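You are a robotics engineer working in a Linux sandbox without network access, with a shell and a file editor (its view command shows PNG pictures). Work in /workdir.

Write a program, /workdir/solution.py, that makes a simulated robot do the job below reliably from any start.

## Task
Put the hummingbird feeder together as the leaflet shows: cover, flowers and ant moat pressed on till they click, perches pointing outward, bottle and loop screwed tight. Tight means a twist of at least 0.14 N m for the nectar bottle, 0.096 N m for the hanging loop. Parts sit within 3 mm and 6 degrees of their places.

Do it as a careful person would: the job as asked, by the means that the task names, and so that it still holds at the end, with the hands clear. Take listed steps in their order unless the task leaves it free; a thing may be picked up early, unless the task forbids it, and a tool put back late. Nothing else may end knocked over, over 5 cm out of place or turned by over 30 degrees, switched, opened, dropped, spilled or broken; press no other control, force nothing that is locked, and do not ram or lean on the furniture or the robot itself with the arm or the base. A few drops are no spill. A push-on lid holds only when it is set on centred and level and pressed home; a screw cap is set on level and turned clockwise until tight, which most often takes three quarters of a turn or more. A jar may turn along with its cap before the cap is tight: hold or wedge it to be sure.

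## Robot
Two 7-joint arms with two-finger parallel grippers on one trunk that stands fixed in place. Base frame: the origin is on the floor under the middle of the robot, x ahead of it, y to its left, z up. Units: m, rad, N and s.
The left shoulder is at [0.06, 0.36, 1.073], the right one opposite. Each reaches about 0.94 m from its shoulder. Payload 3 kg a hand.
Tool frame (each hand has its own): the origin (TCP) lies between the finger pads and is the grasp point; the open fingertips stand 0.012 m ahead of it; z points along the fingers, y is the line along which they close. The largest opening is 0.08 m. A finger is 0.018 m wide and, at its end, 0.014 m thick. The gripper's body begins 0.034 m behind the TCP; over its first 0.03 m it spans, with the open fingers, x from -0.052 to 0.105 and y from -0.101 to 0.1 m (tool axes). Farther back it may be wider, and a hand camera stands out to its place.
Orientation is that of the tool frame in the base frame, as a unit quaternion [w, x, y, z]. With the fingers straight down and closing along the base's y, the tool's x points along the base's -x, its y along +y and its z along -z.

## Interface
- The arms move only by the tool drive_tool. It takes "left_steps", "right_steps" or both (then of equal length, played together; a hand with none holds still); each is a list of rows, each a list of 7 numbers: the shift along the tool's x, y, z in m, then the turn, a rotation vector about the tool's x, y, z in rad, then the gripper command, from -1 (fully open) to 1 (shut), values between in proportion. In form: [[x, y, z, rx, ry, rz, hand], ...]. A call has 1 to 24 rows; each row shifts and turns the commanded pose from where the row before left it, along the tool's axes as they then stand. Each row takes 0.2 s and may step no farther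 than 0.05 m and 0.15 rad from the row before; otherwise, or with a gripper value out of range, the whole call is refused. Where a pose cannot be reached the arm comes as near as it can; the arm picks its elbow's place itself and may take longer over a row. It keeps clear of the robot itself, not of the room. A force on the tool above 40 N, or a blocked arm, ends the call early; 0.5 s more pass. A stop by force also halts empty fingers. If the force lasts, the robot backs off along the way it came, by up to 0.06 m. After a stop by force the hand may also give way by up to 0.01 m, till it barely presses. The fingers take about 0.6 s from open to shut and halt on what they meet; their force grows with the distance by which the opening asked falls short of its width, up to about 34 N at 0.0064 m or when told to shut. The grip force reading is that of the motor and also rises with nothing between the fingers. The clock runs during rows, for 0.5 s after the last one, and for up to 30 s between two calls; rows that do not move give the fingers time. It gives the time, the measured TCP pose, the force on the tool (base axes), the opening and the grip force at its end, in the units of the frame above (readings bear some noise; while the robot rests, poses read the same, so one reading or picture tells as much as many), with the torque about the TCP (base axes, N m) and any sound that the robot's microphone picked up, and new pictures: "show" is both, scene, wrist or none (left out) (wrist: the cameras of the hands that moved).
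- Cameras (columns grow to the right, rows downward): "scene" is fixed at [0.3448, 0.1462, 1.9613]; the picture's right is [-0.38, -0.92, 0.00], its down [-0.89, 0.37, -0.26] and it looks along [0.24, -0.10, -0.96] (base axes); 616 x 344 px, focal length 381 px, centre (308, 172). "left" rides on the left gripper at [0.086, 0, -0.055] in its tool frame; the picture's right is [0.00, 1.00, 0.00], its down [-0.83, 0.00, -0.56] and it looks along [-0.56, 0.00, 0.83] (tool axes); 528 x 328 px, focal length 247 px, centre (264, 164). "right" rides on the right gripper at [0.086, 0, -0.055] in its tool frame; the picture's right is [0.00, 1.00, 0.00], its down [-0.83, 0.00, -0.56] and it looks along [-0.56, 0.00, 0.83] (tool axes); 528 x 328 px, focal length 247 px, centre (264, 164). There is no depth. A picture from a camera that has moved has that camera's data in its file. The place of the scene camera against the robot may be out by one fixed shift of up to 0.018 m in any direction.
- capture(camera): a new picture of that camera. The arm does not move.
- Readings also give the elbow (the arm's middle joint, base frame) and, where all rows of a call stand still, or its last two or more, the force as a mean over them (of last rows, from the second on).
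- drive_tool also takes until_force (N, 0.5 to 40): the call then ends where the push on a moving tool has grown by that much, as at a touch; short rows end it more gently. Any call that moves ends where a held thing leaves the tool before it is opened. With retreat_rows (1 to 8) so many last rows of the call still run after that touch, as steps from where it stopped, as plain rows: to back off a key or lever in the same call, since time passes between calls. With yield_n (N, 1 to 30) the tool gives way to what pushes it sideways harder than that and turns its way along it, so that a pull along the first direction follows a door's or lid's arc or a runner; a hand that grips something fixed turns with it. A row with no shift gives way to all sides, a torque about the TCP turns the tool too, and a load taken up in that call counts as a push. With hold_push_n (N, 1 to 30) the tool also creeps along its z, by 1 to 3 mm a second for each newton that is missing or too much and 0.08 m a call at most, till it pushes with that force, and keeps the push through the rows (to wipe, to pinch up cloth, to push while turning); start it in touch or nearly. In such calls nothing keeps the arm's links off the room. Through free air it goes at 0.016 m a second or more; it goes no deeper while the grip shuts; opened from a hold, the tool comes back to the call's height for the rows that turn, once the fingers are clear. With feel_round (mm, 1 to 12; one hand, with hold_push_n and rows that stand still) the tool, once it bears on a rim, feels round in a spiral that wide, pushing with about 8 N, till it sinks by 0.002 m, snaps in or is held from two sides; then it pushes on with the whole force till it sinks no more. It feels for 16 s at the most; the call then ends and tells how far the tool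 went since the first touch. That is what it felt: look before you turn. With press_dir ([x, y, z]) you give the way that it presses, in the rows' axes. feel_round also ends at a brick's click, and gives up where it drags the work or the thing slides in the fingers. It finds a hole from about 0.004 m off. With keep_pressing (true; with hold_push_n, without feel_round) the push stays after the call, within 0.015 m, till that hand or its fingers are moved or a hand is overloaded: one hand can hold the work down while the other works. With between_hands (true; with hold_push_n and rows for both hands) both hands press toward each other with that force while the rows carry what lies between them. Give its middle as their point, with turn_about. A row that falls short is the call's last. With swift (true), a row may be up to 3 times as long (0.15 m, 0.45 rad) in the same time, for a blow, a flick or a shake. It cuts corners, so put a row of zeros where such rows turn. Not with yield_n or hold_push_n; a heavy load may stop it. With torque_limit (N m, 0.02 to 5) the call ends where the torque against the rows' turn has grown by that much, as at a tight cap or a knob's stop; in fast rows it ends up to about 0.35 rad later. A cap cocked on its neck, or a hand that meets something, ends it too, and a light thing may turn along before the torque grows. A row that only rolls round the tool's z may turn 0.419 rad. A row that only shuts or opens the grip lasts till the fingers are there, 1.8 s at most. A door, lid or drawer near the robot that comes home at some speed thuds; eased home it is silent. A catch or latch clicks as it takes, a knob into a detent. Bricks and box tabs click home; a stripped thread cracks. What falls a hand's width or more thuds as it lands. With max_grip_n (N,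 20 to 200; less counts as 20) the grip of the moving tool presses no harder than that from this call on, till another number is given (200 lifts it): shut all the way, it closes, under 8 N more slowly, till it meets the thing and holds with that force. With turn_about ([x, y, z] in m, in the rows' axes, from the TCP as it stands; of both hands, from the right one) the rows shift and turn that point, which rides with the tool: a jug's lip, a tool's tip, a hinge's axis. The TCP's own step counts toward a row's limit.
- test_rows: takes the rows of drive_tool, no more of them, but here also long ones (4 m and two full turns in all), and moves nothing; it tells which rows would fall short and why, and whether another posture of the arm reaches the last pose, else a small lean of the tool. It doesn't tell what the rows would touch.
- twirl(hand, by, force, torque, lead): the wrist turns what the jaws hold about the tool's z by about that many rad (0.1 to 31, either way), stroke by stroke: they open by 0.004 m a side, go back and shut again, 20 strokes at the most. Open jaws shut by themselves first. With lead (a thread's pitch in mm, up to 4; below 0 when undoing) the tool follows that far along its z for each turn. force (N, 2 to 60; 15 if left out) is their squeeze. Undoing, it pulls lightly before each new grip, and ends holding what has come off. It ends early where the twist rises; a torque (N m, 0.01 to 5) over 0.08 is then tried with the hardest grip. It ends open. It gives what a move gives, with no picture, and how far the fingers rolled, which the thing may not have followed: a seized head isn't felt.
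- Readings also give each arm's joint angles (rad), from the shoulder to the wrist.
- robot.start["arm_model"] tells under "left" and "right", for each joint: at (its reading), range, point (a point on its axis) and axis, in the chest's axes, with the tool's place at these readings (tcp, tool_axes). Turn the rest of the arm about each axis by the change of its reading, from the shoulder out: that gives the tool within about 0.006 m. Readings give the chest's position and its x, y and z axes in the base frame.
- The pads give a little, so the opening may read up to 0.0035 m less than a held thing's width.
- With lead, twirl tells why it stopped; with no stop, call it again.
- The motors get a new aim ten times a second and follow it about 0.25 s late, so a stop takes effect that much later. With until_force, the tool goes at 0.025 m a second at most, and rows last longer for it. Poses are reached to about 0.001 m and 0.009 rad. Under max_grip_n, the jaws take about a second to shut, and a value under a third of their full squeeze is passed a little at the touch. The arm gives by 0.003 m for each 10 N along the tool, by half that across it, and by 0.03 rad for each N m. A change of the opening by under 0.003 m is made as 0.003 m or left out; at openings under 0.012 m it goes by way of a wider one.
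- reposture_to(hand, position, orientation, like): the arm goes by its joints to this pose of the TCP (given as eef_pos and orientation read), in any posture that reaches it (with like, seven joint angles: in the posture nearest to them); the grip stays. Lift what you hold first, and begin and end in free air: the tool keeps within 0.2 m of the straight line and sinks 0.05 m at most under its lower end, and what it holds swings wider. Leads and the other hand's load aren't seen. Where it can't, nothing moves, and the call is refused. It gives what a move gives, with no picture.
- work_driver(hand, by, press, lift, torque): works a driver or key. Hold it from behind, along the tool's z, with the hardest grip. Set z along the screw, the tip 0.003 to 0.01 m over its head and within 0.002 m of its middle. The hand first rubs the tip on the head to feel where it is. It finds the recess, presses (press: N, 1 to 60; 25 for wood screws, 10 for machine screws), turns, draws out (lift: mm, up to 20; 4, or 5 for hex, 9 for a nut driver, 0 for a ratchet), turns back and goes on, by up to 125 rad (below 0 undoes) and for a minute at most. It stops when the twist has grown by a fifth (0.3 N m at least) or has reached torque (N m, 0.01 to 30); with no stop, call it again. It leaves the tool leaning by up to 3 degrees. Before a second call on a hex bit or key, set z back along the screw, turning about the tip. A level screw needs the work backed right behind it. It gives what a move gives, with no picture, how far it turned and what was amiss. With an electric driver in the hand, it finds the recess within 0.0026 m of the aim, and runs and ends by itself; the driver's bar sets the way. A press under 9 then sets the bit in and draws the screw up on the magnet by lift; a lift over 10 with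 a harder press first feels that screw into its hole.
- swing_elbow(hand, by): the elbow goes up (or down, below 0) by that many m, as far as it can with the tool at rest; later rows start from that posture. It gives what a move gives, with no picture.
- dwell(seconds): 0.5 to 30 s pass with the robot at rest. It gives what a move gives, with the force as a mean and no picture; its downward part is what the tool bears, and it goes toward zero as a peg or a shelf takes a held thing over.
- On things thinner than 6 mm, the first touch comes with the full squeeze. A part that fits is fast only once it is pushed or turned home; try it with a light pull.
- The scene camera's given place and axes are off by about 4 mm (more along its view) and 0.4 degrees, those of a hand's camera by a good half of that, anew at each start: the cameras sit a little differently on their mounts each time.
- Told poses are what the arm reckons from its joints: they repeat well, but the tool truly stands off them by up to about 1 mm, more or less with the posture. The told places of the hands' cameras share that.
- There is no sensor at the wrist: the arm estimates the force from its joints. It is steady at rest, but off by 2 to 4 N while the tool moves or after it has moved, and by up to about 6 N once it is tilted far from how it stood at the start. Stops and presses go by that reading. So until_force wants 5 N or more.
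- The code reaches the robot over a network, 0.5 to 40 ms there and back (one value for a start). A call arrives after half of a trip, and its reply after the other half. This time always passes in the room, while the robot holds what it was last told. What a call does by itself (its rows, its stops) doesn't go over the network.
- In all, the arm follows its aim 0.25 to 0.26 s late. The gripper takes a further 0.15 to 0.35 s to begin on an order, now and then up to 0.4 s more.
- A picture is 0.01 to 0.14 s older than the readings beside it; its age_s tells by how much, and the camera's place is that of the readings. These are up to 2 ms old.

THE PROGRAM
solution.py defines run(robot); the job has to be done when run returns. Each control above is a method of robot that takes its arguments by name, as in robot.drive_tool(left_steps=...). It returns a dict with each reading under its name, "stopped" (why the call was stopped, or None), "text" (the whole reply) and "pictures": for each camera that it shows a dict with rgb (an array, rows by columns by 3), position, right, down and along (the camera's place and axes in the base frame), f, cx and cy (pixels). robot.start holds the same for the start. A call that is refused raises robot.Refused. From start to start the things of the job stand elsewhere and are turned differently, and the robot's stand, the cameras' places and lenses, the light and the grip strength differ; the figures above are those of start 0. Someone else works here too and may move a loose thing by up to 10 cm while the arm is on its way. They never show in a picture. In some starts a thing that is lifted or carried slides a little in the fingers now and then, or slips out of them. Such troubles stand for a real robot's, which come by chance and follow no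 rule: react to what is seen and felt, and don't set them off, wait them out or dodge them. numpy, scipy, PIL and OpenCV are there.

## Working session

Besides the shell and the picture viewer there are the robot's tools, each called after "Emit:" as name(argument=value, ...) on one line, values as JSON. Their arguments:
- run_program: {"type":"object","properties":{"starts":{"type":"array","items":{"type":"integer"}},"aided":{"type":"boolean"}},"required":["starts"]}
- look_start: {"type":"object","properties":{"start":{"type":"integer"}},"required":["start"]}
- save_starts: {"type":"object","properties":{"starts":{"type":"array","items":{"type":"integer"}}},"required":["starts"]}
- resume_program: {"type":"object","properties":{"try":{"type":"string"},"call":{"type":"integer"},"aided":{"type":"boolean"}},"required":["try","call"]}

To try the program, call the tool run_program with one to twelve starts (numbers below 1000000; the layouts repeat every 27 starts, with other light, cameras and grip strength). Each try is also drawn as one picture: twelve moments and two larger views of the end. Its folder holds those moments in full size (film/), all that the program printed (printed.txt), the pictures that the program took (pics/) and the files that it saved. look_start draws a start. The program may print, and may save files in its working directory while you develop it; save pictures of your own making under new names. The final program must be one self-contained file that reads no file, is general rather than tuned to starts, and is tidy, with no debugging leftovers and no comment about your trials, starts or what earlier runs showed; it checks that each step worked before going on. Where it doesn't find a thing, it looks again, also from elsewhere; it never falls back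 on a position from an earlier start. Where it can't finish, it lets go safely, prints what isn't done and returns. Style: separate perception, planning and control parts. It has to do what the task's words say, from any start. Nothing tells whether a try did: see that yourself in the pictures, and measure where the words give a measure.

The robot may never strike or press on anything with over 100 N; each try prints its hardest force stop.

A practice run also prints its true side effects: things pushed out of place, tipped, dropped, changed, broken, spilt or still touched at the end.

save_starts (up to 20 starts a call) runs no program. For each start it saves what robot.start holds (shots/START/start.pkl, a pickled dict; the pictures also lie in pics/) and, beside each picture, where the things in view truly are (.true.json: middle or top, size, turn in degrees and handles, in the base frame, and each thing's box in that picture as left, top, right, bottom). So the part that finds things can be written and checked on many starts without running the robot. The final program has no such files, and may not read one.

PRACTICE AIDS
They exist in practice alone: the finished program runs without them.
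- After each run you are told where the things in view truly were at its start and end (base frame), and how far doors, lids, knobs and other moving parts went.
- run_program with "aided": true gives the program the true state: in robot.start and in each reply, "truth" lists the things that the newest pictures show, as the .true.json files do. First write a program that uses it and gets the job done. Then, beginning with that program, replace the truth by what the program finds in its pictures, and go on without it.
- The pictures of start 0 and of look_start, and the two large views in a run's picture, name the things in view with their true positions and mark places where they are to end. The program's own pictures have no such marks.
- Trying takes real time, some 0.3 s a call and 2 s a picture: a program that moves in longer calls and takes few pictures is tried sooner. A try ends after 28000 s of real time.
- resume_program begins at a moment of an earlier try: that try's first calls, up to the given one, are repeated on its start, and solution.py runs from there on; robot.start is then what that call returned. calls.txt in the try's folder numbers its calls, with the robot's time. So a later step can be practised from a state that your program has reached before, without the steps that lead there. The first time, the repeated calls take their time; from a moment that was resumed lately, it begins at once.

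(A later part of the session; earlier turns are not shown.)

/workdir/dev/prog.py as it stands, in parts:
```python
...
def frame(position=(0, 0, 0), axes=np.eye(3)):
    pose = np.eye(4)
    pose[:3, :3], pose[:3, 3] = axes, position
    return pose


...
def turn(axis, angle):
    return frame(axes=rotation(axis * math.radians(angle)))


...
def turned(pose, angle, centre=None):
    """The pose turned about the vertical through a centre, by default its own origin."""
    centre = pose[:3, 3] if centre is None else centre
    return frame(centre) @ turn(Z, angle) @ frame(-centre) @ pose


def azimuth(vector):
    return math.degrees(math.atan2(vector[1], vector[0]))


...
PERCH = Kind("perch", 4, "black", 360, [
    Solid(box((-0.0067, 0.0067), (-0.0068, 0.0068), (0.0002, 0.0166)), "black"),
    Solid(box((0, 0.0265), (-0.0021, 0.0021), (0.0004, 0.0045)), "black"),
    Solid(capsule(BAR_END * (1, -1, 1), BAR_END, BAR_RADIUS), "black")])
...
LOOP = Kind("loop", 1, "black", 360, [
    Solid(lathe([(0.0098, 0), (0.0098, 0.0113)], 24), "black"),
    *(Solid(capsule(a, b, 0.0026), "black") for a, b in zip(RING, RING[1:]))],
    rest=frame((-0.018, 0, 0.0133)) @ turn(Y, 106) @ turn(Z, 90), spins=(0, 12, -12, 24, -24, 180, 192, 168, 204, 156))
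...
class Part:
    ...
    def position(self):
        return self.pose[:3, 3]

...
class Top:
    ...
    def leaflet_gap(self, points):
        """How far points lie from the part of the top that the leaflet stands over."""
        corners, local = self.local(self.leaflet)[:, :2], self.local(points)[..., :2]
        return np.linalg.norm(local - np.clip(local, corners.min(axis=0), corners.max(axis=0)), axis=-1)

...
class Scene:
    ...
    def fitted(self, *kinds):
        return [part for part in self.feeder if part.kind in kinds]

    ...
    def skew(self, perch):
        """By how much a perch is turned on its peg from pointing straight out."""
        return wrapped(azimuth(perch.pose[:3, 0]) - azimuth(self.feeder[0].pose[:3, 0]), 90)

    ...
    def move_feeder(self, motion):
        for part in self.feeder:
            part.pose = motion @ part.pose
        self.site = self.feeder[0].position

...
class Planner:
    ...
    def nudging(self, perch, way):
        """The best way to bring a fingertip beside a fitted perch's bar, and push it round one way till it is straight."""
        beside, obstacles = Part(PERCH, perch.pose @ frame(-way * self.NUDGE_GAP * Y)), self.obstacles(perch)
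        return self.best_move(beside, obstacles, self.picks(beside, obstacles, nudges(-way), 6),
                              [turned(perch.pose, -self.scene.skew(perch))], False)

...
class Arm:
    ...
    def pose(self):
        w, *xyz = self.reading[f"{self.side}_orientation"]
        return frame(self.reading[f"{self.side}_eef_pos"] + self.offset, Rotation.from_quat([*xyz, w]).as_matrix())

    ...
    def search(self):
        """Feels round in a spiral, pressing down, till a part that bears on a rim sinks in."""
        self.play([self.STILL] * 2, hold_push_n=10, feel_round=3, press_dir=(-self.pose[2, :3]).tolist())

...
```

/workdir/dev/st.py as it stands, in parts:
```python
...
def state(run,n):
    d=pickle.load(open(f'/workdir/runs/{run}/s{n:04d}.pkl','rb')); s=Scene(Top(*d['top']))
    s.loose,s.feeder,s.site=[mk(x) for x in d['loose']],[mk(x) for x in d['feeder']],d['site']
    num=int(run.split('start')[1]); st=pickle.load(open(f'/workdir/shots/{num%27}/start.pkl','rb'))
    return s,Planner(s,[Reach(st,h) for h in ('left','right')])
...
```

View /workdir/runs/047_start107/film.png

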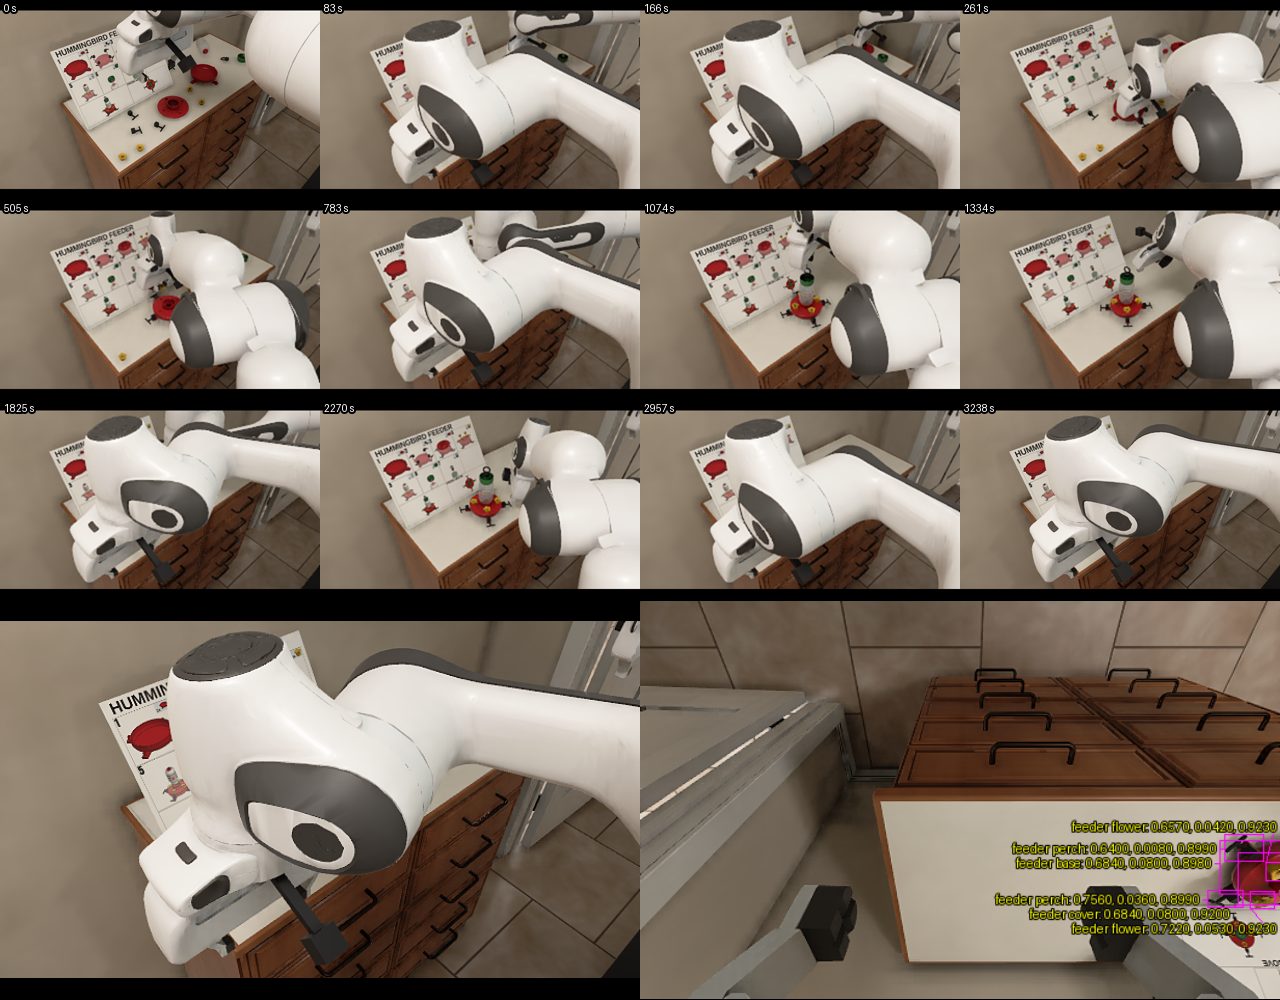

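```bash
cd /workdir; sed -n '162,172p;196,340p' runs/047_start107/log.txt | cut -c1-150
```

```text
[495] MOVE right loop seat cost 2.4 [ 0.747 -0.374] -> [0.669 0.085] pitch 20 t1418
[497]  feeder cover turn -0.1 [0.6699 0.0866 0.906 ] err [ 0.9  0.6 -0. ] yaw -0.3 tilt 0/0 0.71/318
[497] MOVE right loop seat cost 2.4 [ 0.747 -0.374] -> [0.67  0.087] pitch 20 t1424
[500]  measure loop err [ 0.8  1.1 -1.1] yaw 0.1 tilt 106/106 0.85/220 0.86/221 0.85/220
[511]  held [1.4 0.4 1. ] [-6.9 -0.4  0.5] w 0.0188 err [ 2.1 -1.  -3.4] yaw 2.1 tilt 0/1 0.91/214 0.39/198 0.88/216
[511]  feeder moat turn 0.0 [0.6734 0.0831 1.0235] err [ 4.4 -2.9 -1. ] yaw 0.0 tilt 0/0 0.79/57
[516]   press 6 5.0 False
[517]   press 9 5.0 False
[518]    text ['the right tool went since the first touch: [0.0012, 0.0024, -0.0059]', 'stopped in row 2 (right hand): it sank and bears again, or is 
[518]   search z 1.0560 False
[519]   press 9 -1.1 False
[611]  feeder base turn -0.1 [0.6786 0.0834 0.8839] err [ 1.6  0.4 -1.3] yaw 0.8 tilt 0/0 0.84/354
[612]   screw 15 z 1.0774 F 15.5
[613]  feeder base turn -0.4 [0.679  0.0838 0.8839] err [ 1.   0.8 -1.3] yaw 0.4 tilt 0/0 0.85/355
[614]   screw 15 z 1.0774 F 16.6
[615]  feeder base turn -0.6 [0.6796 0.0837 0.8839] err [ 0.6  0.7 -1.3] yaw 0.8 tilt 0/0 0.85/364
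[622]  feeder base turn 0.3 [0.6793 0.0832 0.8839] err [ 1.3  0.2 -1.3] yaw 1.1 tilt 0/0 0.81/331
[629]   screw 15 z 1.0786 F 16.5
[630]  feeder base turn -4.6 [0.6795 0.0822 0.8839] err [ 1.5  0.2 -1.3] yaw 1.5 tilt 0/0 0.87/341
[631]   screw 15 z 1.0785 F 14.6
[632]  feeder base turn -8.4 [0.6793 0.0828 0.8839] err [ 1.3  0.8 -1.3] yaw 1.2 tilt 0/0 0.79/356
[633]   screw 15 z 1.0783 F 16.6
[634]  feeder base turn -8.5 [0.6801 0.082  0.8839] err [ 1.1  1.  -1.3] yaw 0.7 tilt 0/0 0.79/351
[637] TRIM [0.624 0.13  0.89 ] skew 0.3
[640]  feeder base turn -0.2 [0.679  0.0814 0.8839] err [ 0.   0.4 -1.3] yaw 0.5 tilt 0/0 0.71/427
[640]  confirm err [ 0.3  1.2 -0.8] yaw -0.5 tilt 0/0 rel -0.0 0.74/155
[640]  trimmed skew -0.0
[640] TRIM [0.631 0.024 0.89 ] skew -0.1
[644]  feeder base turn 0.1 [0.6791 0.0797 0.8839] err [ 0.1 -1.3 -1.3] yaw 0.6 tilt 0/0 0.55/455
[644]  confirm err [-1.2 -1.2 -0.8] yaw -0.7 tilt 0/0 rel 0.7 0.73/154
[644]  trimmed skew 0.7
[644] TRIM [0.727 0.135 0.89 ] skew 0.9
[647]  feeder base turn -0.2 [0.6796 0.0825 0.8839] err [ 0.6  1.5 -1.3] yaw 0.4 tilt 0/0 0.71/291
[647]  confirm err [ 1.8  1.6 -0.8] yaw 0.0 tilt 0/0 rel 0.6 0.83/132
[647]  trimmed skew 0.6
[647] TRIM [0.738 0.034 0.89 ] skew 2.3
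[650]  feeder base turn 0.1 [0.6797 0.0811 0.8839] err [ 0.7  0.1 -1.3] yaw 0.6 tilt 0/0 0.75/339
[650]  confirm err [ 1.5  0.4 -0.8] yaw -0.8 tilt 0/0 rel 5.6 0.73/118
[650]   nudge False -5.6 left 0.08
[650]  trimmed skew 5.6
[653]  feeder base turn 0.1 [0.6799 0.0814 0.8839] err [ 0.9  0.4 -1.3] yaw 0.6 tilt 0/0 0.84/322
[653]  feeder moat turn -0.0 [0.6805 0.0811 1.0234] err [ 1.5  0.1 -1.1] yaw 0.3 tilt 0/0 0.68/165
[653]  confirm err [ 1.5  0.1 -1.9] yaw -0.4 tilt 0/0 rel 21.9 0.63/143
[660]   screw 15 z 1.0771 F 13.1
[661]  feeder base turn -9.0 [0.6807 0.0811 0.8839] err [ 0.7  0.1 -1.2] yaw 0.7 tilt 0/0 0.76/363
[662]   screw 15 z 1.0771 F 16.2
[663]  feeder base turn -8.1 [0.6807 0.0816 0.8839] err [ 0.7  0.6 -1.2] yaw 0.6 tilt 0/0 0.78/364
[664]   screw 15 z 1.0771 F 15.6
[665]  feeder base turn -6.1 [0.6806 0.0816 0.8839] err [ 0.6  0.6 -1.2] yaw -0.5 tilt 0/0 0.83/368
[666]   screw 15 z 1.0771 F 13.9
[667]  feeder base turn -6.3 [0.6817 0.0819 0.8839] err [ 0.7 -0.1 -1.2] yaw -0.8 tilt 0/0 0.80/368
[668]   screw 15 z 1.0774 F 14.6
[669]  feeder base turn -9.0 [0.6818 0.081  0.8839] err [ 0.8  0.  -1.2] yaw -1.8 tilt 0/0 0.86/351
[670]   screw 15 z 1.0774 F 16.3
[671]  feeder base turn -9.4 [0.6818 0.0812 0.8839] err [ 0.8  0.2 -1.2] yaw -2.2 tilt 0/0 0.84/368
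[672]   screw 15 z 1.0774 F 16.0
[673]  feeder base turn -9.2 [0.6827 0.0813 0.8839] err [ 0.7  0.3 -1.2] yaw -2.3 tilt 0/0 0.84/359
[674]   screw 15 z 1.0774 F 13.8
[675]  feeder base turn -11.2 [0.6831 0.0806 0.8839] err [ 1.1  0.6 -1.2] yaw -2.5 tilt 0/0 0.81/370
[676]   screw 15 z 1.0773 F 17.7
[677]  feeder base turn -9.2 [0.6828 0.0802 0.8839] err [ 0.8  0.2 -1.2] yaw -2.7 tilt 0/0 0.85/370
[678]   screw 15 z 1.0773 F 14.4
[679]  feeder base turn -11.1 [0.6833 0.0801 0.8839] err [ 1.3  1.1 -1.2] yaw -2.8 tilt 0/0 0.83/376
[682] TRIM [0.73  0.137 0.89 ] skew -0.0
[685]  feeder base turn -0.2 [0.6831 0.0806 0.8839] err [ 1.1  1.6 -1.2] yaw -3.0 tilt 0/0 0.66/282
[685]  confirm err [ 5.2 -0.6 -0.7] yaw -1.0 tilt 0/0 rel 10.1 0.47/143
[688]  feeder base turn 0.0 [0.6823 0.0803 0.8839] err [ 0.3  1.3 -1.2] yaw -3.0 tilt 0/0 0.65/241
[688]  confirm err [ 1.2  1.  -0.7] yaw 0.2 tilt 0/0 rel 11.2 0.82/135
[695]   nudge True -10.1 left 0.08
[698]  feeder base turn -0.4 [0.683  0.0804 0.8839] err [ 1.   1.4 -1.2] yaw -2.4 tilt 0/0 0.73/264
[698]  confirm err [ 1.4  1.4 -0.7] yaw 0.0 tilt 0/0 rel -0.6 0.77/133
[698]  trimmed skew -0.6
[698] TRIM [0.627 0.128 0.89 ] skew 0.7
[701]  feeder base turn 0.3 [0.6823 0.0798 0.8839] err [ 0.3  0.8 -1.2] yaw -2.0 tilt 0/0 0.70/432
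[701]  confirm err [ 1.   1.7 -0.7] yaw 0.0 tilt 0/0 rel 11.1 0.74/155
[704]  feeder base turn 1.5 [0.6815 0.0789 0.8839] err [-0.5 -0.1 -1.2] yaw -0.5 tilt 0/0 0.51/169
[704]  confirm err [-0.   0.5 -0.7] yaw -1.1 tilt 0/0 rel 8.5 0.82/134
[711]   nudge True -11.1 left 0.001
[714]  feeder base turn -1.5 [0.6825 0.0795 0.8839] err [ 0.5  0.5 -1.2] yaw -2.0 tilt 0/0 0.70/417
[714]  confirm err [ 0.5  1.2 -0.7] yaw -0.0 tilt 0/0 rel 1.0 0.73/155
[714]  trimmed skew 1.0
[714] TRIM [0.726 0.138 0.89 ] skew -0.6
[717]  feeder base turn -0.2 [0.6831 0.0803 0.8839] err [ 1.1  1.3 -1.2] yaw -2.2 tilt 0/0 0.72/280
[717]  confirm err [ 1.8  1.5 -0.7] yaw -0.2 tilt 0/0 rel -1.0 0.74/137
[717]  trimmed skew -1.0
[717] TRIM [0.74  0.032 0.89 ] skew 0.6
[720]  feeder base turn 0.1 [0.6832 0.0794 0.8839] err [ 1.2  0.4 -1.2] yaw -2.2 tilt 0/0 0.72/349
[720]  confirm err [-2.3 -5.3 -0.7] yaw -10.6 tilt 0/0 rel 0.6 0.36/120
[720]  trimmed skew 0.6
[720] TRIM [0.636 0.023 0.89 ] skew 5.6
[723]  feeder base turn 0.2 [0.6823 0.0781 0.8839] err [ 0.3 -0.9 -1.2] yaw -2.0 tilt 0/0 0.63/481
[723]  confirm err [-0.6  0.1 -0.7] yaw -0.2 tilt 0/0 rel 10.7 0.72/154
[727]  feeder base turn -0.1 [0.6825 0.078  0.8839] err [ 0.5 -1.  -1.2] yaw -2.1 tilt 0/0 0.62/142
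[727]  confirm err [ 0.6 -0.1 -0.7] yaw -0.1 tilt 0/0 rel 11.0 0.70/132
[734]   nudge True -10.7 right 0.001
[739]  feeder base turn 0.2 [0.6824 0.0784 0.8839] err [ 0.4 -0.6 -1.2] yaw -1.9 tilt 0/0 0.69/433
[739]  confirm err [-0.2 -0.7 -0.7] yaw -0.8 tilt 0/0 rel 3.1 0.74/153
[742]  feeder base turn -0.2 [0.6826 0.0787 0.8839] err [ 0.6 -0.3 -1.2] yaw -2.1 tilt 0/0 0.70/117
[742]  confirm err [ 0.6 -0.1 -0.7] yaw -0.2 tilt 0/0 rel 3.9 0.72/123
[749]   nudge True -6.1 left 0.04
[753]  feeder base turn 0.1 [0.6822 0.0784 0.8839] err [ 0.2 -0.6 -1.2] yaw -1.9 tilt 0/0 0.69/450
[753]  confirm err [ 0.1 -0.2 -0.7] yaw -1.2 tilt 0/0 rel 4.7 0.77/155
[757]  feeder base turn 0.2 [0.6811 0.0795 0.8839] err [-0.9  0.5 -1.2] yaw -1.7 tilt 0/0 0.63/167
[757]  confirm err [-0.   0.5 -0.7] yaw -0.5 tilt 0/0 rel 5.2 0.72/128
[764]   nudge True -12.5 right 0.001
[768]  feeder base turn -0.4 [0.6821 0.078  0.8839] err [ 0.1 -1.  -1.2] yaw -2.1 tilt 0/0 0.57/449
[768]  confirm err [-0.3 -0.6 -0.7] yaw -0.6 tilt 0/0 rel -5.5 0.68/154
[771]  feeder base turn 0.7 [0.6837 0.0794 0.8839] err [ 1.7  0.4 -1.2] yaw -1.4 tilt 0/0 0.69/150
[771]  confirm err [ 1.8  1.1 -0.7] yaw -0.5 tilt 0/0 rel -6.1 0.83/127
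[778]   nudge True 5.5 left 0.001
[781]  feeder base turn -0.6 [0.682  0.0783 0.8839] err [-0.  -0.7 -1.2] yaw -2.0 tilt 0/0 0.63/469
[781]  confirm err [-0.9 -0.5 -0.7] yaw -0.8 tilt 0/0 rel 0.2 0.74/153
[781]  trimmed skew 0.2
[781] TRIM [0.726 0.137 0.89 ] skew -1.0
[784]  feeder base turn -0.4 [0.6827 0.0807 0.8839] err [ 0.7  1.7 -1.2] yaw -2.3 tilt 0/0 0.73/282
[784]  confirm err [ 1.3  1.8 -0.7] yaw -0.1 tilt 0/0 rel -0.7 0.78/132
[784]  trimmed skew -0.7
[784] TRIM [0.625 0.126 0.89 ] skew 1.0
[788]  feeder base turn -0.1 [0.6812 0.0782 0.8839] err [-0.8 -0.8 -1.2] yaw -2.4 tilt 0/0 0.74/361
[788]  confirm err [-0.8 -0.8 -0.7] yaw -0.5 tilt 0/0 rel 0.8 0.81/140
[788]  trimmed skew 0.8
[788] TRIM [0.738 0.03  0.89 ] skew 0.6
[791]  feeder base turn 0.1 [0.6829 0.0795 0.8839] err [ 0.9  0.5 -1.2] yaw -2.3 tilt 0/0 0.66/373
[791]  confirm err [-2.3 -4.9 -0.7] yaw -1.7 tilt 0/0 rel 9.6 0.42/118
[791]   nudge False -9.6 left 0.08
[791]  trimmed skew 9.6
[794]  feeder base turn 0.1 [0.6833 0.0799 0.8839] err [ 1.3  0.9 -1.2] yaw -2.2 tilt 0/0 0.83/324
[794]  feeder moat turn -0.0 [0.6836 0.0802 1.0235] err [ 1.6  1.2 -1. ] yaw 0.4 tilt 0/0 0.59/166
[794]  confirm err [ 1.6  1.2 -1.9] yaw -0.6 tilt 0/0 rel -40.4 0.49/150
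[801]   screw 15 z 1.0769 F 12.8
[802]  feeder base turn -8.0 [0.6836 0.08   0.884 ] err [ 0.6  1.  -1.2] yaw -2.2 tilt 0/0 0.79/355
[803]   screw 15 z 1.0769 F 16.0
[804]  feeder base turn -7.4 [0.6833 0.0801 0.884 ] err [ 1.3  1.1 -1.2] yaw -2.6 tilt 0/0 0.75/354
[805]   screw 15 z 1.0769 F 15.9
[806]  feeder base turn -8.7 [0.6841 0.0804 0.884 ] err [ 1.1  0.4 -1.2] yaw -3.3 tilt 0/0 0.76/357
[807]   screw 15 z 1.0769 F 15.9
[808]  feeder base turn -8.3 [0.6835 0.0804 0.884 ] err [ 1.5  0.4 -1.2] yaw -3.6 tilt 0/0 0.69/357
[809]   screw 15 z 1.0769 F 16.5
[810]  feeder base turn -8.1 [0.6842 0.0809 0.884 ] err [ 1.2  0.9 -1.2] yaw -3.7 tilt 0/0 0.73/367
[811]   screw 15 z 1.0770 F 16.9
[812]  feeder base turn -8.0 [0.684  0.0805 0.884 ] err [ 1.   0.5 -1.2] yaw -3.7 tilt 0/0 0.73/376
[813]   screw 15 z 1.0770 F 15.7
[814]  feeder base turn -9.7 [0.6842 0.0805 0.884 ] err [ 1.2  0.5 -1.2] yaw -4.4 tilt 0/0 0.77/389
[815]   screw 15 z 1.0770 F 16.8
[816]  feeder base turn -8.9 [0.6843 0.0804 0.884 ] err [ 1.3  0.4 -1.2] yaw -5.3 tilt 0/0 0.78/387
[817]   screw 15 z 1.0771 F 16.5
[818]  feeder base turn -10.9 [0.6847 0.0804 0.884 ] err [ 1.7  0.4 -1.2] yaw -5.3 tilt 0/0 0.80/373
[819]   screw 15 z 1.0771 F 16.6
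[820]  feeder base turn -9.6 [0.6848 0.0802 0.884 ] err [ 0.8  0.2 -1.2] yaw -4.9 tilt 0/0 0.75/373
[823] TRIM [0.745 0.038 0.89 ] skew -0.7
[825]  feeder base turn 0.2 [0.6848 0.0802 0.884 ] err [ 0.8  0.2 -1.2] yaw -4.7 tilt 0/0 0.66/358
[825]   ! confirm the perch is not seen in its place 0.21/114
[825]   ! trim the perch is not seen in its place 
[825]   ! advance the perch is not seen in its place 
[825] SETBACK the perch is not seen in its place
[848]  stock top 0.884  
```

```bash
cd /workdir/dev; sed -n '368,470p;596,658p' src/30_planning.py
```

```text
# ---------------------------------------------------------------- what to move where

Move = namedtuple("Move", "cost part reach grasp goal seated")


class Planner:
    STANDOFF = 0.075        # back along the tool, where a part is looked at before it is picked
    HOVER = 0.055           # over a place, where it is looked at before a part is put there
    NUDGE_GAP = 0.004       # between a fingertip and the bar of a perch before it is pushed
    SITE_RADIUS = 0.112     # that the feeder needs, with its perches
    SITE_REACH = 0.745      # from a shoulder, within which the arm can do every step

    def __init__(self, scene, reaches):
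        self.scene, self.reaches = scene, reaches

    def obstacles(self, *leaving_out):
        return Obstacles(self.scene.top, self.scene.others(*leaving_out))

    def serving(self, site):
        return [reach for reach in self.reaches if apart(site, reach.shoulder) < self.SITE_REACH
                and reach.sign * site[1] > TAB_RADIUS + 0.01 - Reach.CROSSING]

    def crowding(self, site, margin):
        return [part for part in self.scene.loose if part.kind is not BASE and np.linalg.norm(
            (part.cloud[::5] - site)[:, :2], axis=1).min() < self.SITE_RADIUS + margin]

    def choose_site(self):
        """The place for the feeder that asks for the fewest parts to be moved aside or passed between the arms."""
        top = self.scene.top

        def cost(site):
            reaches, crowding = self.serving(site), self.crowding(site, 0.01)
            passed = [part for part in self.scene.loose if part not in crowding and not any(
                apart(part.middle, reach.shoulder) < 0.85 and reach.sign * part.middle[1] > -Reach.CROSSING
                for reach in reaches)]
            return (len(crowding) + len(passed) + 20 * max(0.135 - top.leaflet_gap(site), 0)
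                    + 20 * max(0.11 - top.inset(site), 0)
                    + sum(15 * max(apart(site, reach.shoulder) - 0.69, 0) for reach in reaches) / len(reaches))

        sites = top.grid(0.01)
        sites = sites[(top.inset(sites) > 0.086) & (top.leaflet_gap(sites) > self.SITE_RADIUS)]
        tried = []
        for site in sorted((site for site in sites if self.serving(site)), key=cost):
            if len(tried) < 12 and all(apart(site, other) > 0.035 for other in tried):
                tried.append(site)
                if self.works_out(site):
                    return site
        if not tried:
            raise Trouble("there is no room for the feeder within reach")
        return tried[0]

    def works_out(self, site):
        """Plays the whole job through in thought."""
        scene = Scene(self.scene.top)
        scene.site, scene.loose = site, [Part(part.kind, part.pose) for part in self.scene.loose]
        planner, spare_moves = Planner(scene, self.reaches), 14
        try:
            for kind in KINDS:
                while scene.lying(kind) and spare_moves:
                    move = planner.next_move(kind)
                    if move.seated:
                        move.part.pose = move.goal
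                        scene.count_in(move.part)
                    else:
                        move.part.past.append(move.part.pose)
                        move.part.pose = move.part.kind.laid(move.goal, scene.top.height)
                        spare_moves -= 1
        except Trouble:
            return False
        return not scene.loose

    def pick_cost(self, obstacles, reach, pose, grasp):
        tool = pose @ grasp.pose
        poses = [tool, raised(tool, 0.02), *(backed(tool, distance) for distance in (0.015, 0.04, self.STANDOFF))]
        return obstacles.cost(reach, poses, grasp.opening)

    def place_cost(self, obstacles, reach, pose, grasp):
        tool = pose @ grasp.pose
        poses = [tool, raised(tool, self.HOVER), raised(tool, 0.02), backed(tool, 0.02), backed(tool, 0.05)]
        return obstacles.cost(reach, poses, grasp.opening)

    def picks(self, part, obstacles, choice, most):
        """The cheapest ways for each arm to pick a part: cost, arm, grasp."""
        picks = []
        for reach in self.reaches:
            costs = ((grasp.cost + self.pick_cost(obstacles, reach, part.pose, grasp), reach, grasp) for grasp in choice)
            picks += itertools.islice((pick for pick in costs if pick[0] < math.inf), most)
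        return sorted(picks, key=lambda pick: pick[0])

    def best_move(self, part, obstacles, picks, goals, seated):
        best = Move(math.inf, part, None, None, None, seated)
        for cost, reach, grasp in picks:
            for goal in goals if cost + 0.15 < best.cost else ():
                total = cost + self.place_cost(obstacles, reach, goal, grasp)
                if total < best.cost:
                    best = Move(total, part, reach, grasp, goal, seated)
        return best

    def seating(self, part):
        """The best way to take a part straight to a seat."""
        obstacles = self.obstacles(part)
        picks = self.picks(part, obstacles, [grasp for grasp in grasps(part.kind) if grasp.fits], 14)
        return self.best_move(part, obstacles, picks, self.scene.free_seats(part.kind), True)
            yield min(map(self.seating, scene.lying(kind)), key=lambda move: move.cost)
        yield from self.freeing(hindering or scene.lying(kind))

    def next_move(self, kind):
        for move in self.moves(kind):
            if move.cost < math.inf:
                return move
        raise Trouble(f"no arm can get the {kind.name} to its place")

    def allows(self, move):
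        """Whether a planned move is still possible."""
        obstacles = self.obstacles(move.part)
        return (self.pick_cost(obstacles, move.reach, move.part.pose, move.grasp)
                + self.place_cost(obstacles, move.reach, move.goal, move.grasp)) < math.inf

    def leaves_room(self, part, reach, tool, opening):
        """Whether the hand that holds a part touches nothing at a pose."""
        posture = reach.posture(tool[:3, 3], tool[:3, 2])
        return min(self.obstacles(part).gaps(tool, posture, gripper_boxes(opening))) > -0.003

    def viewpoints(self, reach, part):
        """Poses from which the camera sees a part from several sides, slants and distances."""
        obstacles, poses = self.obstacles(), []
        toward_arm = azimuth(reach.shoulder - part.position)
        for roll, pitch, distance in ((-80, 0, 0.17), (-80, -30, 0.2), (0, 0, 0.26), (0, 25, 0.17), (80, 25, 0.22),
                                      (80, -30, 0.17), (165, 0, 0.17), (165, -25, 0.22)):
            choice = (tool_pose(part.middle, toward_arm - reach.sign * roll + aside, pitch + lean)
                      @ frame(-CAMERA - (distance + further) * CAMERA_AIM) for aside, further, lean in itertools.product(
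                          (0, 25, -25), (0, 0.05, 0.1), (0, 12, -12, 24)))
            poses += itertools.islice((pose for pose in choice if obstacles.cost(
                reach, [pose, raised(pose, -0.015)], FULL_OPENING) < 1), 1)
        return poses

    def outlook(self, perch, preferred):
        """The arm and the pose from which a fitted perch is seen best."""
        ideal = moved(perch.pose, np.array([0.04, 0, 0.16]))
        choices = [(reach, pose) for reach in self.reaches for pose in self.viewpoints(reach, perch)]
        if not choices:
            raise Trouble("no camera gets a view of a perch")
        return min(choices, key=lambda choice: np.linalg.norm(moved(choice[1], CAMERA) - ideal)
                   + 0.05 * (choice[0] is not preferred))

    def nudging(self, perch, way):
        """The best way to bring a fingertip beside a fitted perch's bar, and push it round one way till it is straight."""
        beside, obstacles = Part(PERCH, perch.pose @ frame(-way * self.NUDGE_GAP * Y)), self.obstacles(perch)
        return self.best_move(beside, obstacles, self.picks(beside, obstacles, nudges(-way), 6),
                              [turned(perch.pose, -self.scene.skew(perch))], False)

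    def screwing(self, part, preferred):
        """The arm, the tool's first pose and the angle of a stroke that turns a standing part, by half a turn if it can."""
        obstacles, grip, best = self.obstacles(part), TOP_GRIPS[part.kind], (math.inf, None, None)
        facings = azimuth(part.pose[:3, 0]) + np.arange(0, 360, 180 if part.kind is LOOP else 20)
        for stroke in (180, 120, 60, 30):
            for reach, facing in itertools.product(self.reaches, facings):
                tool = tool_pose(part.position + grip.height * Z, facing)
                poses = [turned(tool, -angle) for angle in range(0, stroke + 1, 15)]
                cost = obstacles.cost(reach, poses + [raised(tool, 0.035)], grip.opening) + (reach is not preferred)
                if cost < best[0] and reach.roll(poses[-1]) < reach.roll(tool):
                    best = cost, reach, tool
            if best[0] < math.inf:
                return *best[1:], stroke
        raise Trouble(f"no arm can turn the {part.kind.name}")
```

```bash
cd /workdir/dev; cat > aim.py <<'EOF'
import glob,re,numpy as np
def vec(l): return np.array(re.search(r'err \[([^\]]*)\]',l).group(1).split(),float)
rows=[]
for f in sorted(glob.glob('../runs/04[0-7]_start*/log.txt')):
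    L=open(f).read().split('\n'); W=None
    for i,l in enumerate(L):
        if 'feeder cover' in l and 'err' in l: W=vec(l)
        if ' held ' in l and 'feeder moat' in L[i+1] and 'err' in l and 'err' in L[i+1] and W is not None:
            H,M=vec(l),vec(L[i+1]); p=[x.split('press')[1].split()[1] for x in L[i+2:i+4] if 'press' in x]
            rows.append((H,M,W)); print(f.split('/')[2],'H-M',(H-M).round(1),'H-W',(H-W).round(1)[:2],'W',W[:2],L[i+1].split()[-1],p)
H,M,W=np.array(rows).transpose(1,0,2)
for w in (0,.25,.5,.75,1):
    e=np.linalg.norm((H-(w*M+(1-w)*W))[:,:2],axis=1); print(w,'rms %.2f max %.2f'%(np.sqrt((e**2).mean()),e.max()),np.sort(e)[-5:].round(1))
EOF
python aim.py; echo; for d in ../runs/04[34]_start*; do echo "$(basename $d): nudges $(grep -c 'nudge True' $d/log.txt) unreachable $(grep -c 'nudge False' $d/log.txt) first skews $(grep -A2 TRIM $d/log.txt | grep confirm | head -4 | sed 's/.*rel \([-0-9.]*\).*/\1/' | tr '\n' ' ') base $(grep 'feeder base' $d/log.txt | tail -1 | sed 's/.*turn [-0-9.]* //' | cut -c1-70)"; done
```

```text
041_start10 H-M [-0.5  0.7 -0.1] H-W [ 0.2 -0.6] W [-0.4  1.4] 1.00/17 ['1.1', '1.1']
041_start14 H-M [0.1 0.1 1. ] H-W [-0.6  0.7] W [ 0.2 -1.7] 1.00/8 ['2.8', '2.8']
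041_start19 H-M [-1.6  1.   0. ] H-W [ 0.6 -0.2] W [-0.2 -0.4] 1.00/20 ['7.3', '7.3']
041_start20 H-M [-0.2  0.   1.3] H-W [-1.  -0.9] W [0.1 1.8] 0.00/13 ['2.4', '2.4']
041_start21 H-M [-1.1  1.1  0.1] H-W [-0.7 -1.1] W [-0.3  1.6] 1.00/13 ['1.2', '1.2']
041_start22 H-M [-0.8  0.4  0.6] H-W [-1.9  0.7] W [ 0.9 -0.9] 0.94/18 ['1.6', '1.6']
041_start24 H-M [ 0.3 -0.3 -1. ] H-W [ 0.5 -0.4] W [-0.8  0.2] 1.00/11 ['1.0', '1.0']
041_start25 H-M [ 0.6 -0.4  1.3] H-W [ 0.8 -0.1] W [ 0.3 -0.2] 1.00/16 ['6.2', '2.4']
041_start26 H-M [-0.2  1.3 -0.2] H-W [-0.9 -0.4] W [0.9 0.7] 0.84/31 ['6.5', '6.5']
041_start7 H-M [-0.6 -0.1  0.7] H-W [-0.7  1.6] W [ 0.5 -0.7] 0.62/24 ['1.8', '1.8']
042_start0 H-M [-0.1 -0.1 -1.3] H-W [0.  0.1] W [-0.  -1.2] 1.00/22 ['-0.2', '-0.2']
042_start1 H-M [ 0.   0.8 -0.8] H-W [-0.3  1.1] W [-0.4 -0.4] 0.86/29 ['0.3', '0.3']
042_start11 H-M [1.4 0.  0.2] H-W [0.2 0.3] W [0.4 0.3] 1.00/15 ['3.4', '3.2']
042_start17 H-M [ 1.  -0.5 -0.3] H-W [0.4 0.2] W [0.4 0. ] 1.00/15 ['1.0', '1.0']
042_start26 H-M [-0.1 -0.6 -0.4] H-W [-0.6 -0.3] W [1.2 0.3] 1.00/21 ['1.2', '1.2']
042_start3 H-M [-0.3  0.1 -0.2] H-W [-0.2  1. ] W [-0.3 -1.2] 1.00/30 ['1.6', '1.6']
042_start4 H-M [-1.  -0.5 -0.5] H-W [-1.  -0.1] W [ 1.8 -0.1] 0.96/23 ['0.2', '0.2']
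042_start5 H-M [-3.6 -1.  -1. ] H-W [-0.2  0.7] W [ 1.2 -0.2] 1.00/12 ['5.7', '5.7']
042_start5 H-M [-4.6 -3.5 -1.2] H-W [-0.2  1.2] W [ 1.2 -0.2] 0.00/11 ['6.0', '6.0']
042_start5 H-M [ -4.6 -10.2  -0.8] H-W [-0.2  1.5] W [ 1.2 -0.2] 0.00/13 ['5.6', '2.7']
042_start6 H-M [ 3.3 -1.7 -3. ] H-W [ 1.7 -0.3] W [-0.  -1.5] 0.77/13 ['3.8', '3.8']
042_start6 H-M [ 1.3  0.7 -0.5] H-W [2.2 3. ] W [-0.  -1.5] 1.00/31 ['-0.7', '-0.8']
042_start8 H-M [ 0.8  0.2 -0.8] H-W [-0.7  1. ] W [ 1.3 -0.3] 0.95/40 ['0.3', '0.3']
042_start9 H-M [ 0.   0.7 -0.6] H-W [0.1 0. ] W [-0.3  1.1] 0.86/14 ['1.2', '1.1']
043_start2 H-M [ 0.5 -1.2  0.6] H-W [ 0.8 -1.3] W [0.4 0.2] 0.91/68 ['6.4', '1.7']
043_start27 H-M [ 0.5 -1.8  1. ] H-W [ 0.6 -2.1] W [-0.6  1. ] 0.83/53 ['7.4', '1.8']
043_start30 H-M [-0.3  0.5 -1.1] H-W [-0.6  0.2] W [ 1.3 -0.7] 0.88/64 ['1.0', '0.9']
043_start31 H-M [ 0.4 -0.1  0. ] H-W [ 0.5 -0.6] W [-1.7  1.3] 0.90/63 ['1.4', '1.3']
043_start32 H-M [ 0.2  0.1 -0.6] H-W [0.  0.2] W [-0.3 -0.9] 0.85/60 ['0.5', '0.5']
043_start33 H-M [-0.2 -0.3 -0.4] H-W [ 0.3 -1. ] W [ 0.3 -0.1] 1.00/59 ['0.3', '0.1']
043_start39 H-M [-0.5  0.8 -0.9] H-W [-0.1  0.5] W [-0.4 -0.2] 0.94/64 ['-0.1', '-0.2']
043_start40 H-M [0.1 0.9 0.4] H-W [ 0.  -1.3] W [0.1 1.2] 0.84/69 ['6.7', '6.7']
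043_start42 H-M [-0.5 -1.2  0.9] H-W [-0.7 -1.2] W [-0.3  1.5] 1.00/51 ['2.3', '2.3']
043_start43 H-M [-0.8  0.3 -0.1] H-W [ 0.3 -1.3] W [0.9 1.1] 1.00/63 ['1.1', '1.0']
043_start45 H-M [0.4 0.5 0.1] H-W [-0.1  0.2] W [-0.2  0.3] 1.00/53 ['0.9', '0.9']
043_start50 H-M [ 0.1 -0.1  0. ] H-W [ 0.  -0.4] W [-0.3  0.1] 1.00/64 ['1.0', '0.5']
044_start55 H-M [ 0.1  0.4 -0.8] H-W [ 0.7 -0.5] W [-1.1  0.2] 0.85/53 ['0.6', '0.6']
044_start61 H-M [ 0.4 -0.3  0.2] H-W [ 0.1 -0.5] W [0.8 0.7] 0.85/59 ['1.4', '1.5']
044_start64 H-M [-0.5 -1.3  0.1] H-W [-0.6 -0.4] W [ 0.1 -0.8] 1.00/51 ['6.4', '1.5']
044_start68 H-M [-0.1 -0.1 -1.2] H-W [ 0.6 -2. ] W [-0.6  0.3] 1.00/64 ['0.0', '-0.2']
044_start71 H-M [-0.4  0.4 -0.3] H-W [-0.7 -0.3] W [-0.7  0.8] 0.81/57 ['0.6', '0.6']
044_start73 H-M [2.  2.4 1.1] H-W [1.7 1.1] W [-0.  -0.6] 0.96/57 ['8.5', '8.5']
044_start74 H-M [ 0.1 -0.8  0.2] H-W [-0.5  0.9] W [0.  0.1] 1.00/42 ['1.5', '1.6']
044_start75 H-M [ 0.5 -2.   0.3] H-W [ 0.9 -2.3] W [-1.8  0.4] 0.87/68 ['7.2', '7.2']
044_start76 H-M [ 0.8 -0.7  0.9] H-W [ 1.2 -1. ] W [0.1 1.4] 0.86/59 ['2.0', '1.9']
044_start79 H-M [-1.7 -0.1  1.1] H-W [-0.3 -0.3] W [-0.4  0.7] 0.75/68 ['8.1', '8.1']
044_start80 H-M [-1.8  0.1 -0.2] H-W [ 0.6 -1.3] W [-1.2 -0. ] 0.78/67 ['6.6', '6.5']
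047_start107 H-M [-2.3  1.9 -2.4] H-W [ 1.2 -1.6] W [0.9 0.6] 0.79/57 ['5.0', '5.0']
0 rms 1.31 max 3.72 [2.  2.1 2.2 2.5 3.7]
0.25 rms 1.17 max 3.13 [2.1 2.2 2.3 2.4 3.1]
0.5 rms 1.36 max 4.97 [2.5 2.5 2.7 2.7 5. ]
0.75 rms 1.77 max 8.07 [2.8 2.8 3.2 4.2 8.1]
1 rms 2.28 max 11.19 [ 3.1  3.7  3.7  5.8 11.2]

043_start2: nudges 1 unreachable 0 first skews 1.7 6.5 1.6 2.0  base [0.662  0.0197 0.8863] err [ 0.  -0.3  1.1] yaw -0.2 tilt 0/0 0.87/405
043_start27: nudges 4 unreachable 0 first skews 3.5 5.2 0.3 2.9  base [ 0.6653 -0.1154  0.886 ] err [-0.7  0.6  0.9] yaw -1.0 tilt 0/0 0.75/
043_start30: nudges 8 unreachable 0 first skews 4.5 2.7 -2.6 -0.9  base [ 0.7615 -0.3312  0.8823] err [ 1.5 -0.2 -2.9] yaw -0.7 tilt 0/0 0.75/
043_start31: nudges 10 unreachable 1 first skews 5.1 4.2 -2.9 -1.5  base [0.7297 0.0189 0.8859] err [-0.3 -0.1  0.8] yaw -2.9 tilt 0/0 0.60/433
043_start32: nudges 3 unreachable 0 first skews 3.1 1.0 3.1 0.5  base [ 0.7202 -0.2983  0.8862] err [ 0.2 -1.3  1.1] yaw -1.0 tilt 0/0 0.67/
043_start33: nudges 6 unreachable 0 first skews 4.9 3.8 -2.0 4.3  base [ 0.6199 -0.112   0.884 ] err [ 0.9 -0.  -1.1] yaw -0.8 tilt 0/0 0.63/
043_start39: nudges 1 unreachable 2 first skews 3.8 5.5 0.4 4.9  base [ 0.752  -0.2147  0.8841] err [-1.   0.3 -1. ] yaw 0.0 tilt 0/0 0.73/3
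043_start40: nudges 3 unreachable 0 first skews 2.4 4.9 2.2 3.9  base [ 0.686  -0.3971  0.8825] err [ 0.   1.9 -2.7] yaw -0.8 tilt 0/0 0.63/
043_start42: nudges 2 unreachable 0 first skews 4.9 1.7 3.3 1.0  base [ 0.6484 -0.0053  0.89  ] err [0.4 0.7 4.8] yaw -0.6 tilt 0/0 0.60/249
043_start43: nudges 4 unreachable 1 first skews 3.1 2.4 3.2 1.2  base [ 0.6668 -0.0328  0.886 ] err [ 0.8 -0.8  0.9] yaw -1.0 tilt 0/0 0.69/
043_start45: nudges 0 unreachable 0 first skews 1.6 1.9 2.0 2.2  base [ 0.5652 -0.0855  0.89  ] err [ 0.2 -0.5  4.9] yaw -1.1 tilt 0/0 0.70/
043_start50: nudges 3 unreachable 0 first skews 2.5 3.3 0.5 2.0  base [ 0.6022 -0.0665  0.8859] err [-0.8  0.5  0.8] yaw -1.6 tilt 0/0 0.65/
044_start55: nudges 4 unreachable 0 first skews 2.7 7.9 -1.7 4.3  base [ 0.6036 -0.0551  0.882 ] err [-0.4  0.9 -3.1] yaw 1.1 tilt 0/0 0.73/4
044_start61: nudges 1 unreachable 0 first skews 2.9 1.1 1.6 0.1  base [ 0.6309 -0.0915  0.8879] err [-0.1  0.5  2.8] yaw -0.1 tilt 0/0 0.83/
044_start64: nudges 5 unreachable 0 first skews 3.3 2.5 4.8 1.9  base [ 0.6648 -0.0081  0.8862] err [ 0.8 -1.1  1. ] yaw -0.7 tilt 0/0 0.89/
044_start68: nudges 4 unreachable 0 first skews 5.3 6.9 1.5 4.5  base [ 0.6259 -0.1055  0.8882] err [-0.1 -1.5  3.1] yaw -2.6 tilt 0/0 0.72/
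044_start71: nudges 2 unreachable 0 first skews 3.9 5.2 1.5 2.4  base [ 0.7463 -0.3916  0.8842] err [ 0.3 -0.6 -0.9] yaw -0.2 tilt 0/0 0.52/
044_start73: nudges 4 unreachable 0 first skews 4.3 2.0 3.0 0.2  base [ 0.5846 -0.519   0.886 ] err [ 1.6 -1.   0.9] yaw -0.7 tilt 0/0 0.65/
044_start74: nudges 3 unreachable 0 first skews 2.9 3.4 2.2 2.4  base [ 0.6537 -0.0213  0.8861] err [-0.3  0.7  1. ] yaw -1.1 tilt 0/0 0.70/
044_start75: nudges 2 unreachable 0 first skews 3.6 4.8 0.4 1.4  base [ 0.5987 -0.0992  0.882 ] err [-2.3 -0.2 -3.1] yaw -0.5 tilt 0/0 0.75/
044_start76: nudges 1 unreachable 0 first skews 1.3 2.5 1.4 3.3  base [ 0.6286 -0.0676  0.8881] err [0.6 0.4 2.9] yaw -0.7 tilt 0/0 0.66/345
044_start78: nudges 0 unreachable 0 first skews  base [ 0.5989 -0.0657  0.886 ] err [-0.1 -0.7  0.9] yaw -0.9 tilt 0/0 0.80/
044_start79: nudges 2 unreachable 0 first skews 3.0 1.7 2.4 3.2  base [0.6544 0.0294 0.8859] err [-0.6  1.4  0.7] yaw -1.3 tilt 0/0 0.60/223
044_start80: nudges 6 unreachable 0 first skews 4.9 3.7 1.5 4.9  base [0.6658 0.0801 0.8799] err [-1.2 -0.9 -5.3] yaw -1.1 tilt 0/0 0.87/233
```

```bash
cd /workdir/dev; cat st.py; sed -n '/^def nudges/,/^TopGrip/p' src/30_planning.py; ls ../shots | head -40 | tr '\n' ' '; ls ../runs/047_start107/s*.pkl | tail -60 | xargs -n1 basename | tr '\n' ' '
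```

```text
from ld import *
def state(run,n):
    d=pickle.load(open(f'/workdir/runs/{run}/s{n:04d}.pkl','rb')); s=Scene(Top(*d['top']))
    s.loose,s.feeder,s.site=[mk(x) for x in d['loose']],[mk(x) for x in d['feeder']],d['site']
    num=int(run.split('start')[1]); st=pickle.load(open(f'/workdir/shots/{num%27}/start.pkl','rb'))
    return s,Planner(s,[Reach(st,h) for h in ('left','right')])
def draw(s,extra=(),name='a.png',scale=1300):
    top=s.top; W,H=int((top.size[1]+0.2)*scale),int((top.size[0]+0.2)*scale); im=np.full((H,W,3),255,np.uint8)
    px=lambda p:np.c_[(top.size[1]+0.1-top.local(p)[:,1])*scale,(top.size[0]+0.1-top.local(p)[:,0])*scale].astype(np.int32)
    cv2.polylines(im,[px(moved(top.pose,np.array([[0,0,0],[top.size[0],0,0],[*top.size,0],[0,top.size[1],0]])))],True,(0,0,0))
    cv2.polylines(im,[px(top.leaflet)],True,(120,120,120))
    col={'red':(220,0,0),'black':(0,0,0),'yellow':(220,180,0),'green':(0,150,0),'clear':(100,160,255),'metal':(90,90,90)}
    for p in s.feeder+s.loose+list(extra):
        for so in p.solids(): cv2.polylines(im,[cv2.convexHull(px(so.points))],True,col[so.colour])
    if s.site is not None: cv2.circle(im,tuple(px(s.site[None])[0].tolist()),int(0.112*scale),(200,200,200))
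    cv2.imwrite('/workdir/dev/'+name,im[...,::-1]); return im
def nudges(side):
    """The ways to hold a fingertip against one end of a fitted perch's bar, as grasps of no width; the cheapest first."""
    found, end = [], BAR_END * (1, side, 1)
    shifts = np.arange(0.03, 0, -0.0002)[:, None] * side * Y
    rest = PERCH.cloud[side * PERCH.cloud[:, 1] < 0.012]
    for opening, facing, pitch, roll in itertools.product(
            (SHUT, 0.04, FULL_OPENING), range(0, 360, 15), PITCHES, (0, 12, -12, 25, -25)):
        pose, boxes = tool_pose((0, 0, 0), facing, pitch, roll), gripper_boxes(opening)
        for pads in [boxes[:2]] if opening == SHUT else [boxes[:1], boxes[1:2]]:
            points = moved(pose, np.vstack([box(*np.linspace(*pad.T, 10).T) for pad in pads]))
            level = points[:, 2].min() + 0.0052        # of the bar, with the fingertip just clear of the top
            tool = shifted(pose, end - points[np.abs(points[:, 2] - level) < 0.0015].mean(axis=0) * (X + Y) - level * Z)
            gaps = box_distances(moved(inverse(tool), end - shifts), pads).min(axis=0)
            k = (gaps < BAR_RADIUS).argmax()
            squareness, tool = (gaps[k - 1] - gaps[k]) / 0.0002, shifted(tool, shifts[k])
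            if squareness > 0.7 and box_distances(moved(inverse(tool), rest), boxes).min() > 0.003:
                found.append(Grasp(tool, opening, 0, 4 * (1 - squareness) + 0.02 * abs(pitch) + 0.03 * abs(roll), False))
    return sorted(found, key=lambda grasp: grasp.cost)


# The grip from above for screwing: the height of the TCP over the part's origin, the opening and the width.
TopGrip = namedtuple("TopGrip", "height opening width")
0 1 10 11 12 13 14 15 16 17 18 19 2 20 21 22 23 24 25 26 3 4 5 6 7 8 9 s0112.pkl s0132.pkl s0155.pkl s0178.pkl s0201.pkl s0222.pkl s0245.pkl s0268.pkl s0291.pkl s0313.pkl s0336.pkl s0358.pkl s0361.pkl s0384.pkl s0468.pkl s0471.pkl s0495.pkl s0497.pkl s0522.pkl s0637.pkl s0640.pkl s0644.pkl s0647.pkl s0650.pkl s0682.pkl s0698.pkl s0714.pkl s0717.pkl s0720.pkl s0781.pkl s0784.pkl s0788.pkl s0791.pkl s0823.pkl s0866.pkl s0877.pkl s0890.pkl s0894.pkl s0934.pkl s0943.pkl s0956.pkl s1083.pkl s1095.pkl s1110.pkl s1155.pkl s1165.pkl s1174.pkl s1177.pkl s1262.pkl s1272.pkl s1290.pkl s1337.pkl s1348.pkl s1362.pkl s1486.pkl s1495.pkl s1509.pkl s1554.pkl s1565.pkl s1575.pkl 
```

```bash
cd /workdir/dev; cat > stance.py <<'EOF'
from st import *
import os,sys
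runs=[('047_start107',647)]+[(os.path.basename(d),max(int(os.path.basename(f)[1:5]) for f in glob.glob(d+'/s*.pkl'))) for d in sorted(glob.glob('../runs/04[34]_start*'))]
for run,n in runs[int(sys.argv[1])::2]:
    s,pl=state(run,n)
    if len(s.fitted(LOOP))<1: continue
    t=time.time(); site=s.feeder[0].position.copy(); top=azimuth(s.top.pose[:3,0]); res={}
    def spin(a): s.move_feeder(frame(site)@turn(Z,a)@frame(-site))
    spin(top-azimuth(s.feeder[0].pose[:3,0]))
    for p in s.fitted(PERCH): p.pose=turned(p.pose,6-s.skew(p))
    for k in range(9):
        res[k*10]=sum(pl.nudging(p,-1).cost==math.inf for p in s.fitted(PERCH)); spin(10)
    print(run,'gap %.3f'%s.top.leaflet_gap(site),'unreachable by stance',list(res.values()),'%.0fs'%(time.time()-t),flush=True)
EOF
(OMP_NUM_THREADS=1 timeout 560 python stance.py 0 > s0.txt 2>&1 &  OMP_NUM_THREADS=1 timeout 560 python stance.py 1 > s1.txt 2>&1; wait); cat s0.txt s1.txt
```

```text
047_start107 gap 0.094 unreachable by stance [np.int64(1), np.int64(1), np.int64(1), np.int64(0), np.int64(1), np.int64(1), np.int64(1), np.int64(1), np.int64(1)] 162s
043_start27 gap 0.148 unreachable by stance [np.int64(1), np.int64(0), np.int64(0), np.int64(0), np.int64(0), np.int64(0), np.int64(0), np.int64(0), np.int64(0)] 89s
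043_start31 gap 0.089 unreachable by stance [np.int64(1), np.int64(1), np.int64(1), np.int64(0), np.int64(0), np.int64(0), np.int64(1), np.int64(1), np.int64(1)] 98s
043_start33 gap 0.116 unreachable by stance [np.int64(1), np.int64(1), np.int64(0), np.int64(0), np.int64(0), np.int64(0), np.int64(0), np.int64(0), np.int64(0)] 115s
043_start40 gap 0.258 unreachable by stance [np.int64(0), np.int64(0), np.int64(0), np.int64(0), np.int64(0), np.int64(0), np.int64(0), np.int64(1), np.int64(1)] 54s
043_start2 gap 0.109 unreachable by stance [np.int64(1), np.int64(1), np.int64(0), np.int64(0), np.int64(0), np.int64(0), np.int64(1), np.int64(1), np.int64(1)] 152s
043_start30 gap 0.176 unreachable by stance [np.int64(1), np.int64(1), np.int64(1), np.int64(1), np.int64(1), np.int64(0), np.int64(1), np.int64(1), np.int64(1)] 87s
043_start32 gap 0.248 unreachable by stance [np.int64(1), np.int64(1), np.int64(0), np.int64(0), np.int64(0), np.int64(0), np.int64(0), np.int64(1), np.int64(1)] 68s
043_start39 gap 0.161 unreachable by stance [np.int64(1), np.int64(1), np.int64(1), np.int64(1), np.int64(2), np.int64(2), np.int64(2), np.int64(2), np.int64(1)] 132s
043_start42 gap 0.120 unreachable by stance [np.int64(0), np.int64(0), np.int64(0), np.int64(1), np.int64(1), np.int64(1), np.int64(1), np.int64(1), np.int64(1)] 114s
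```

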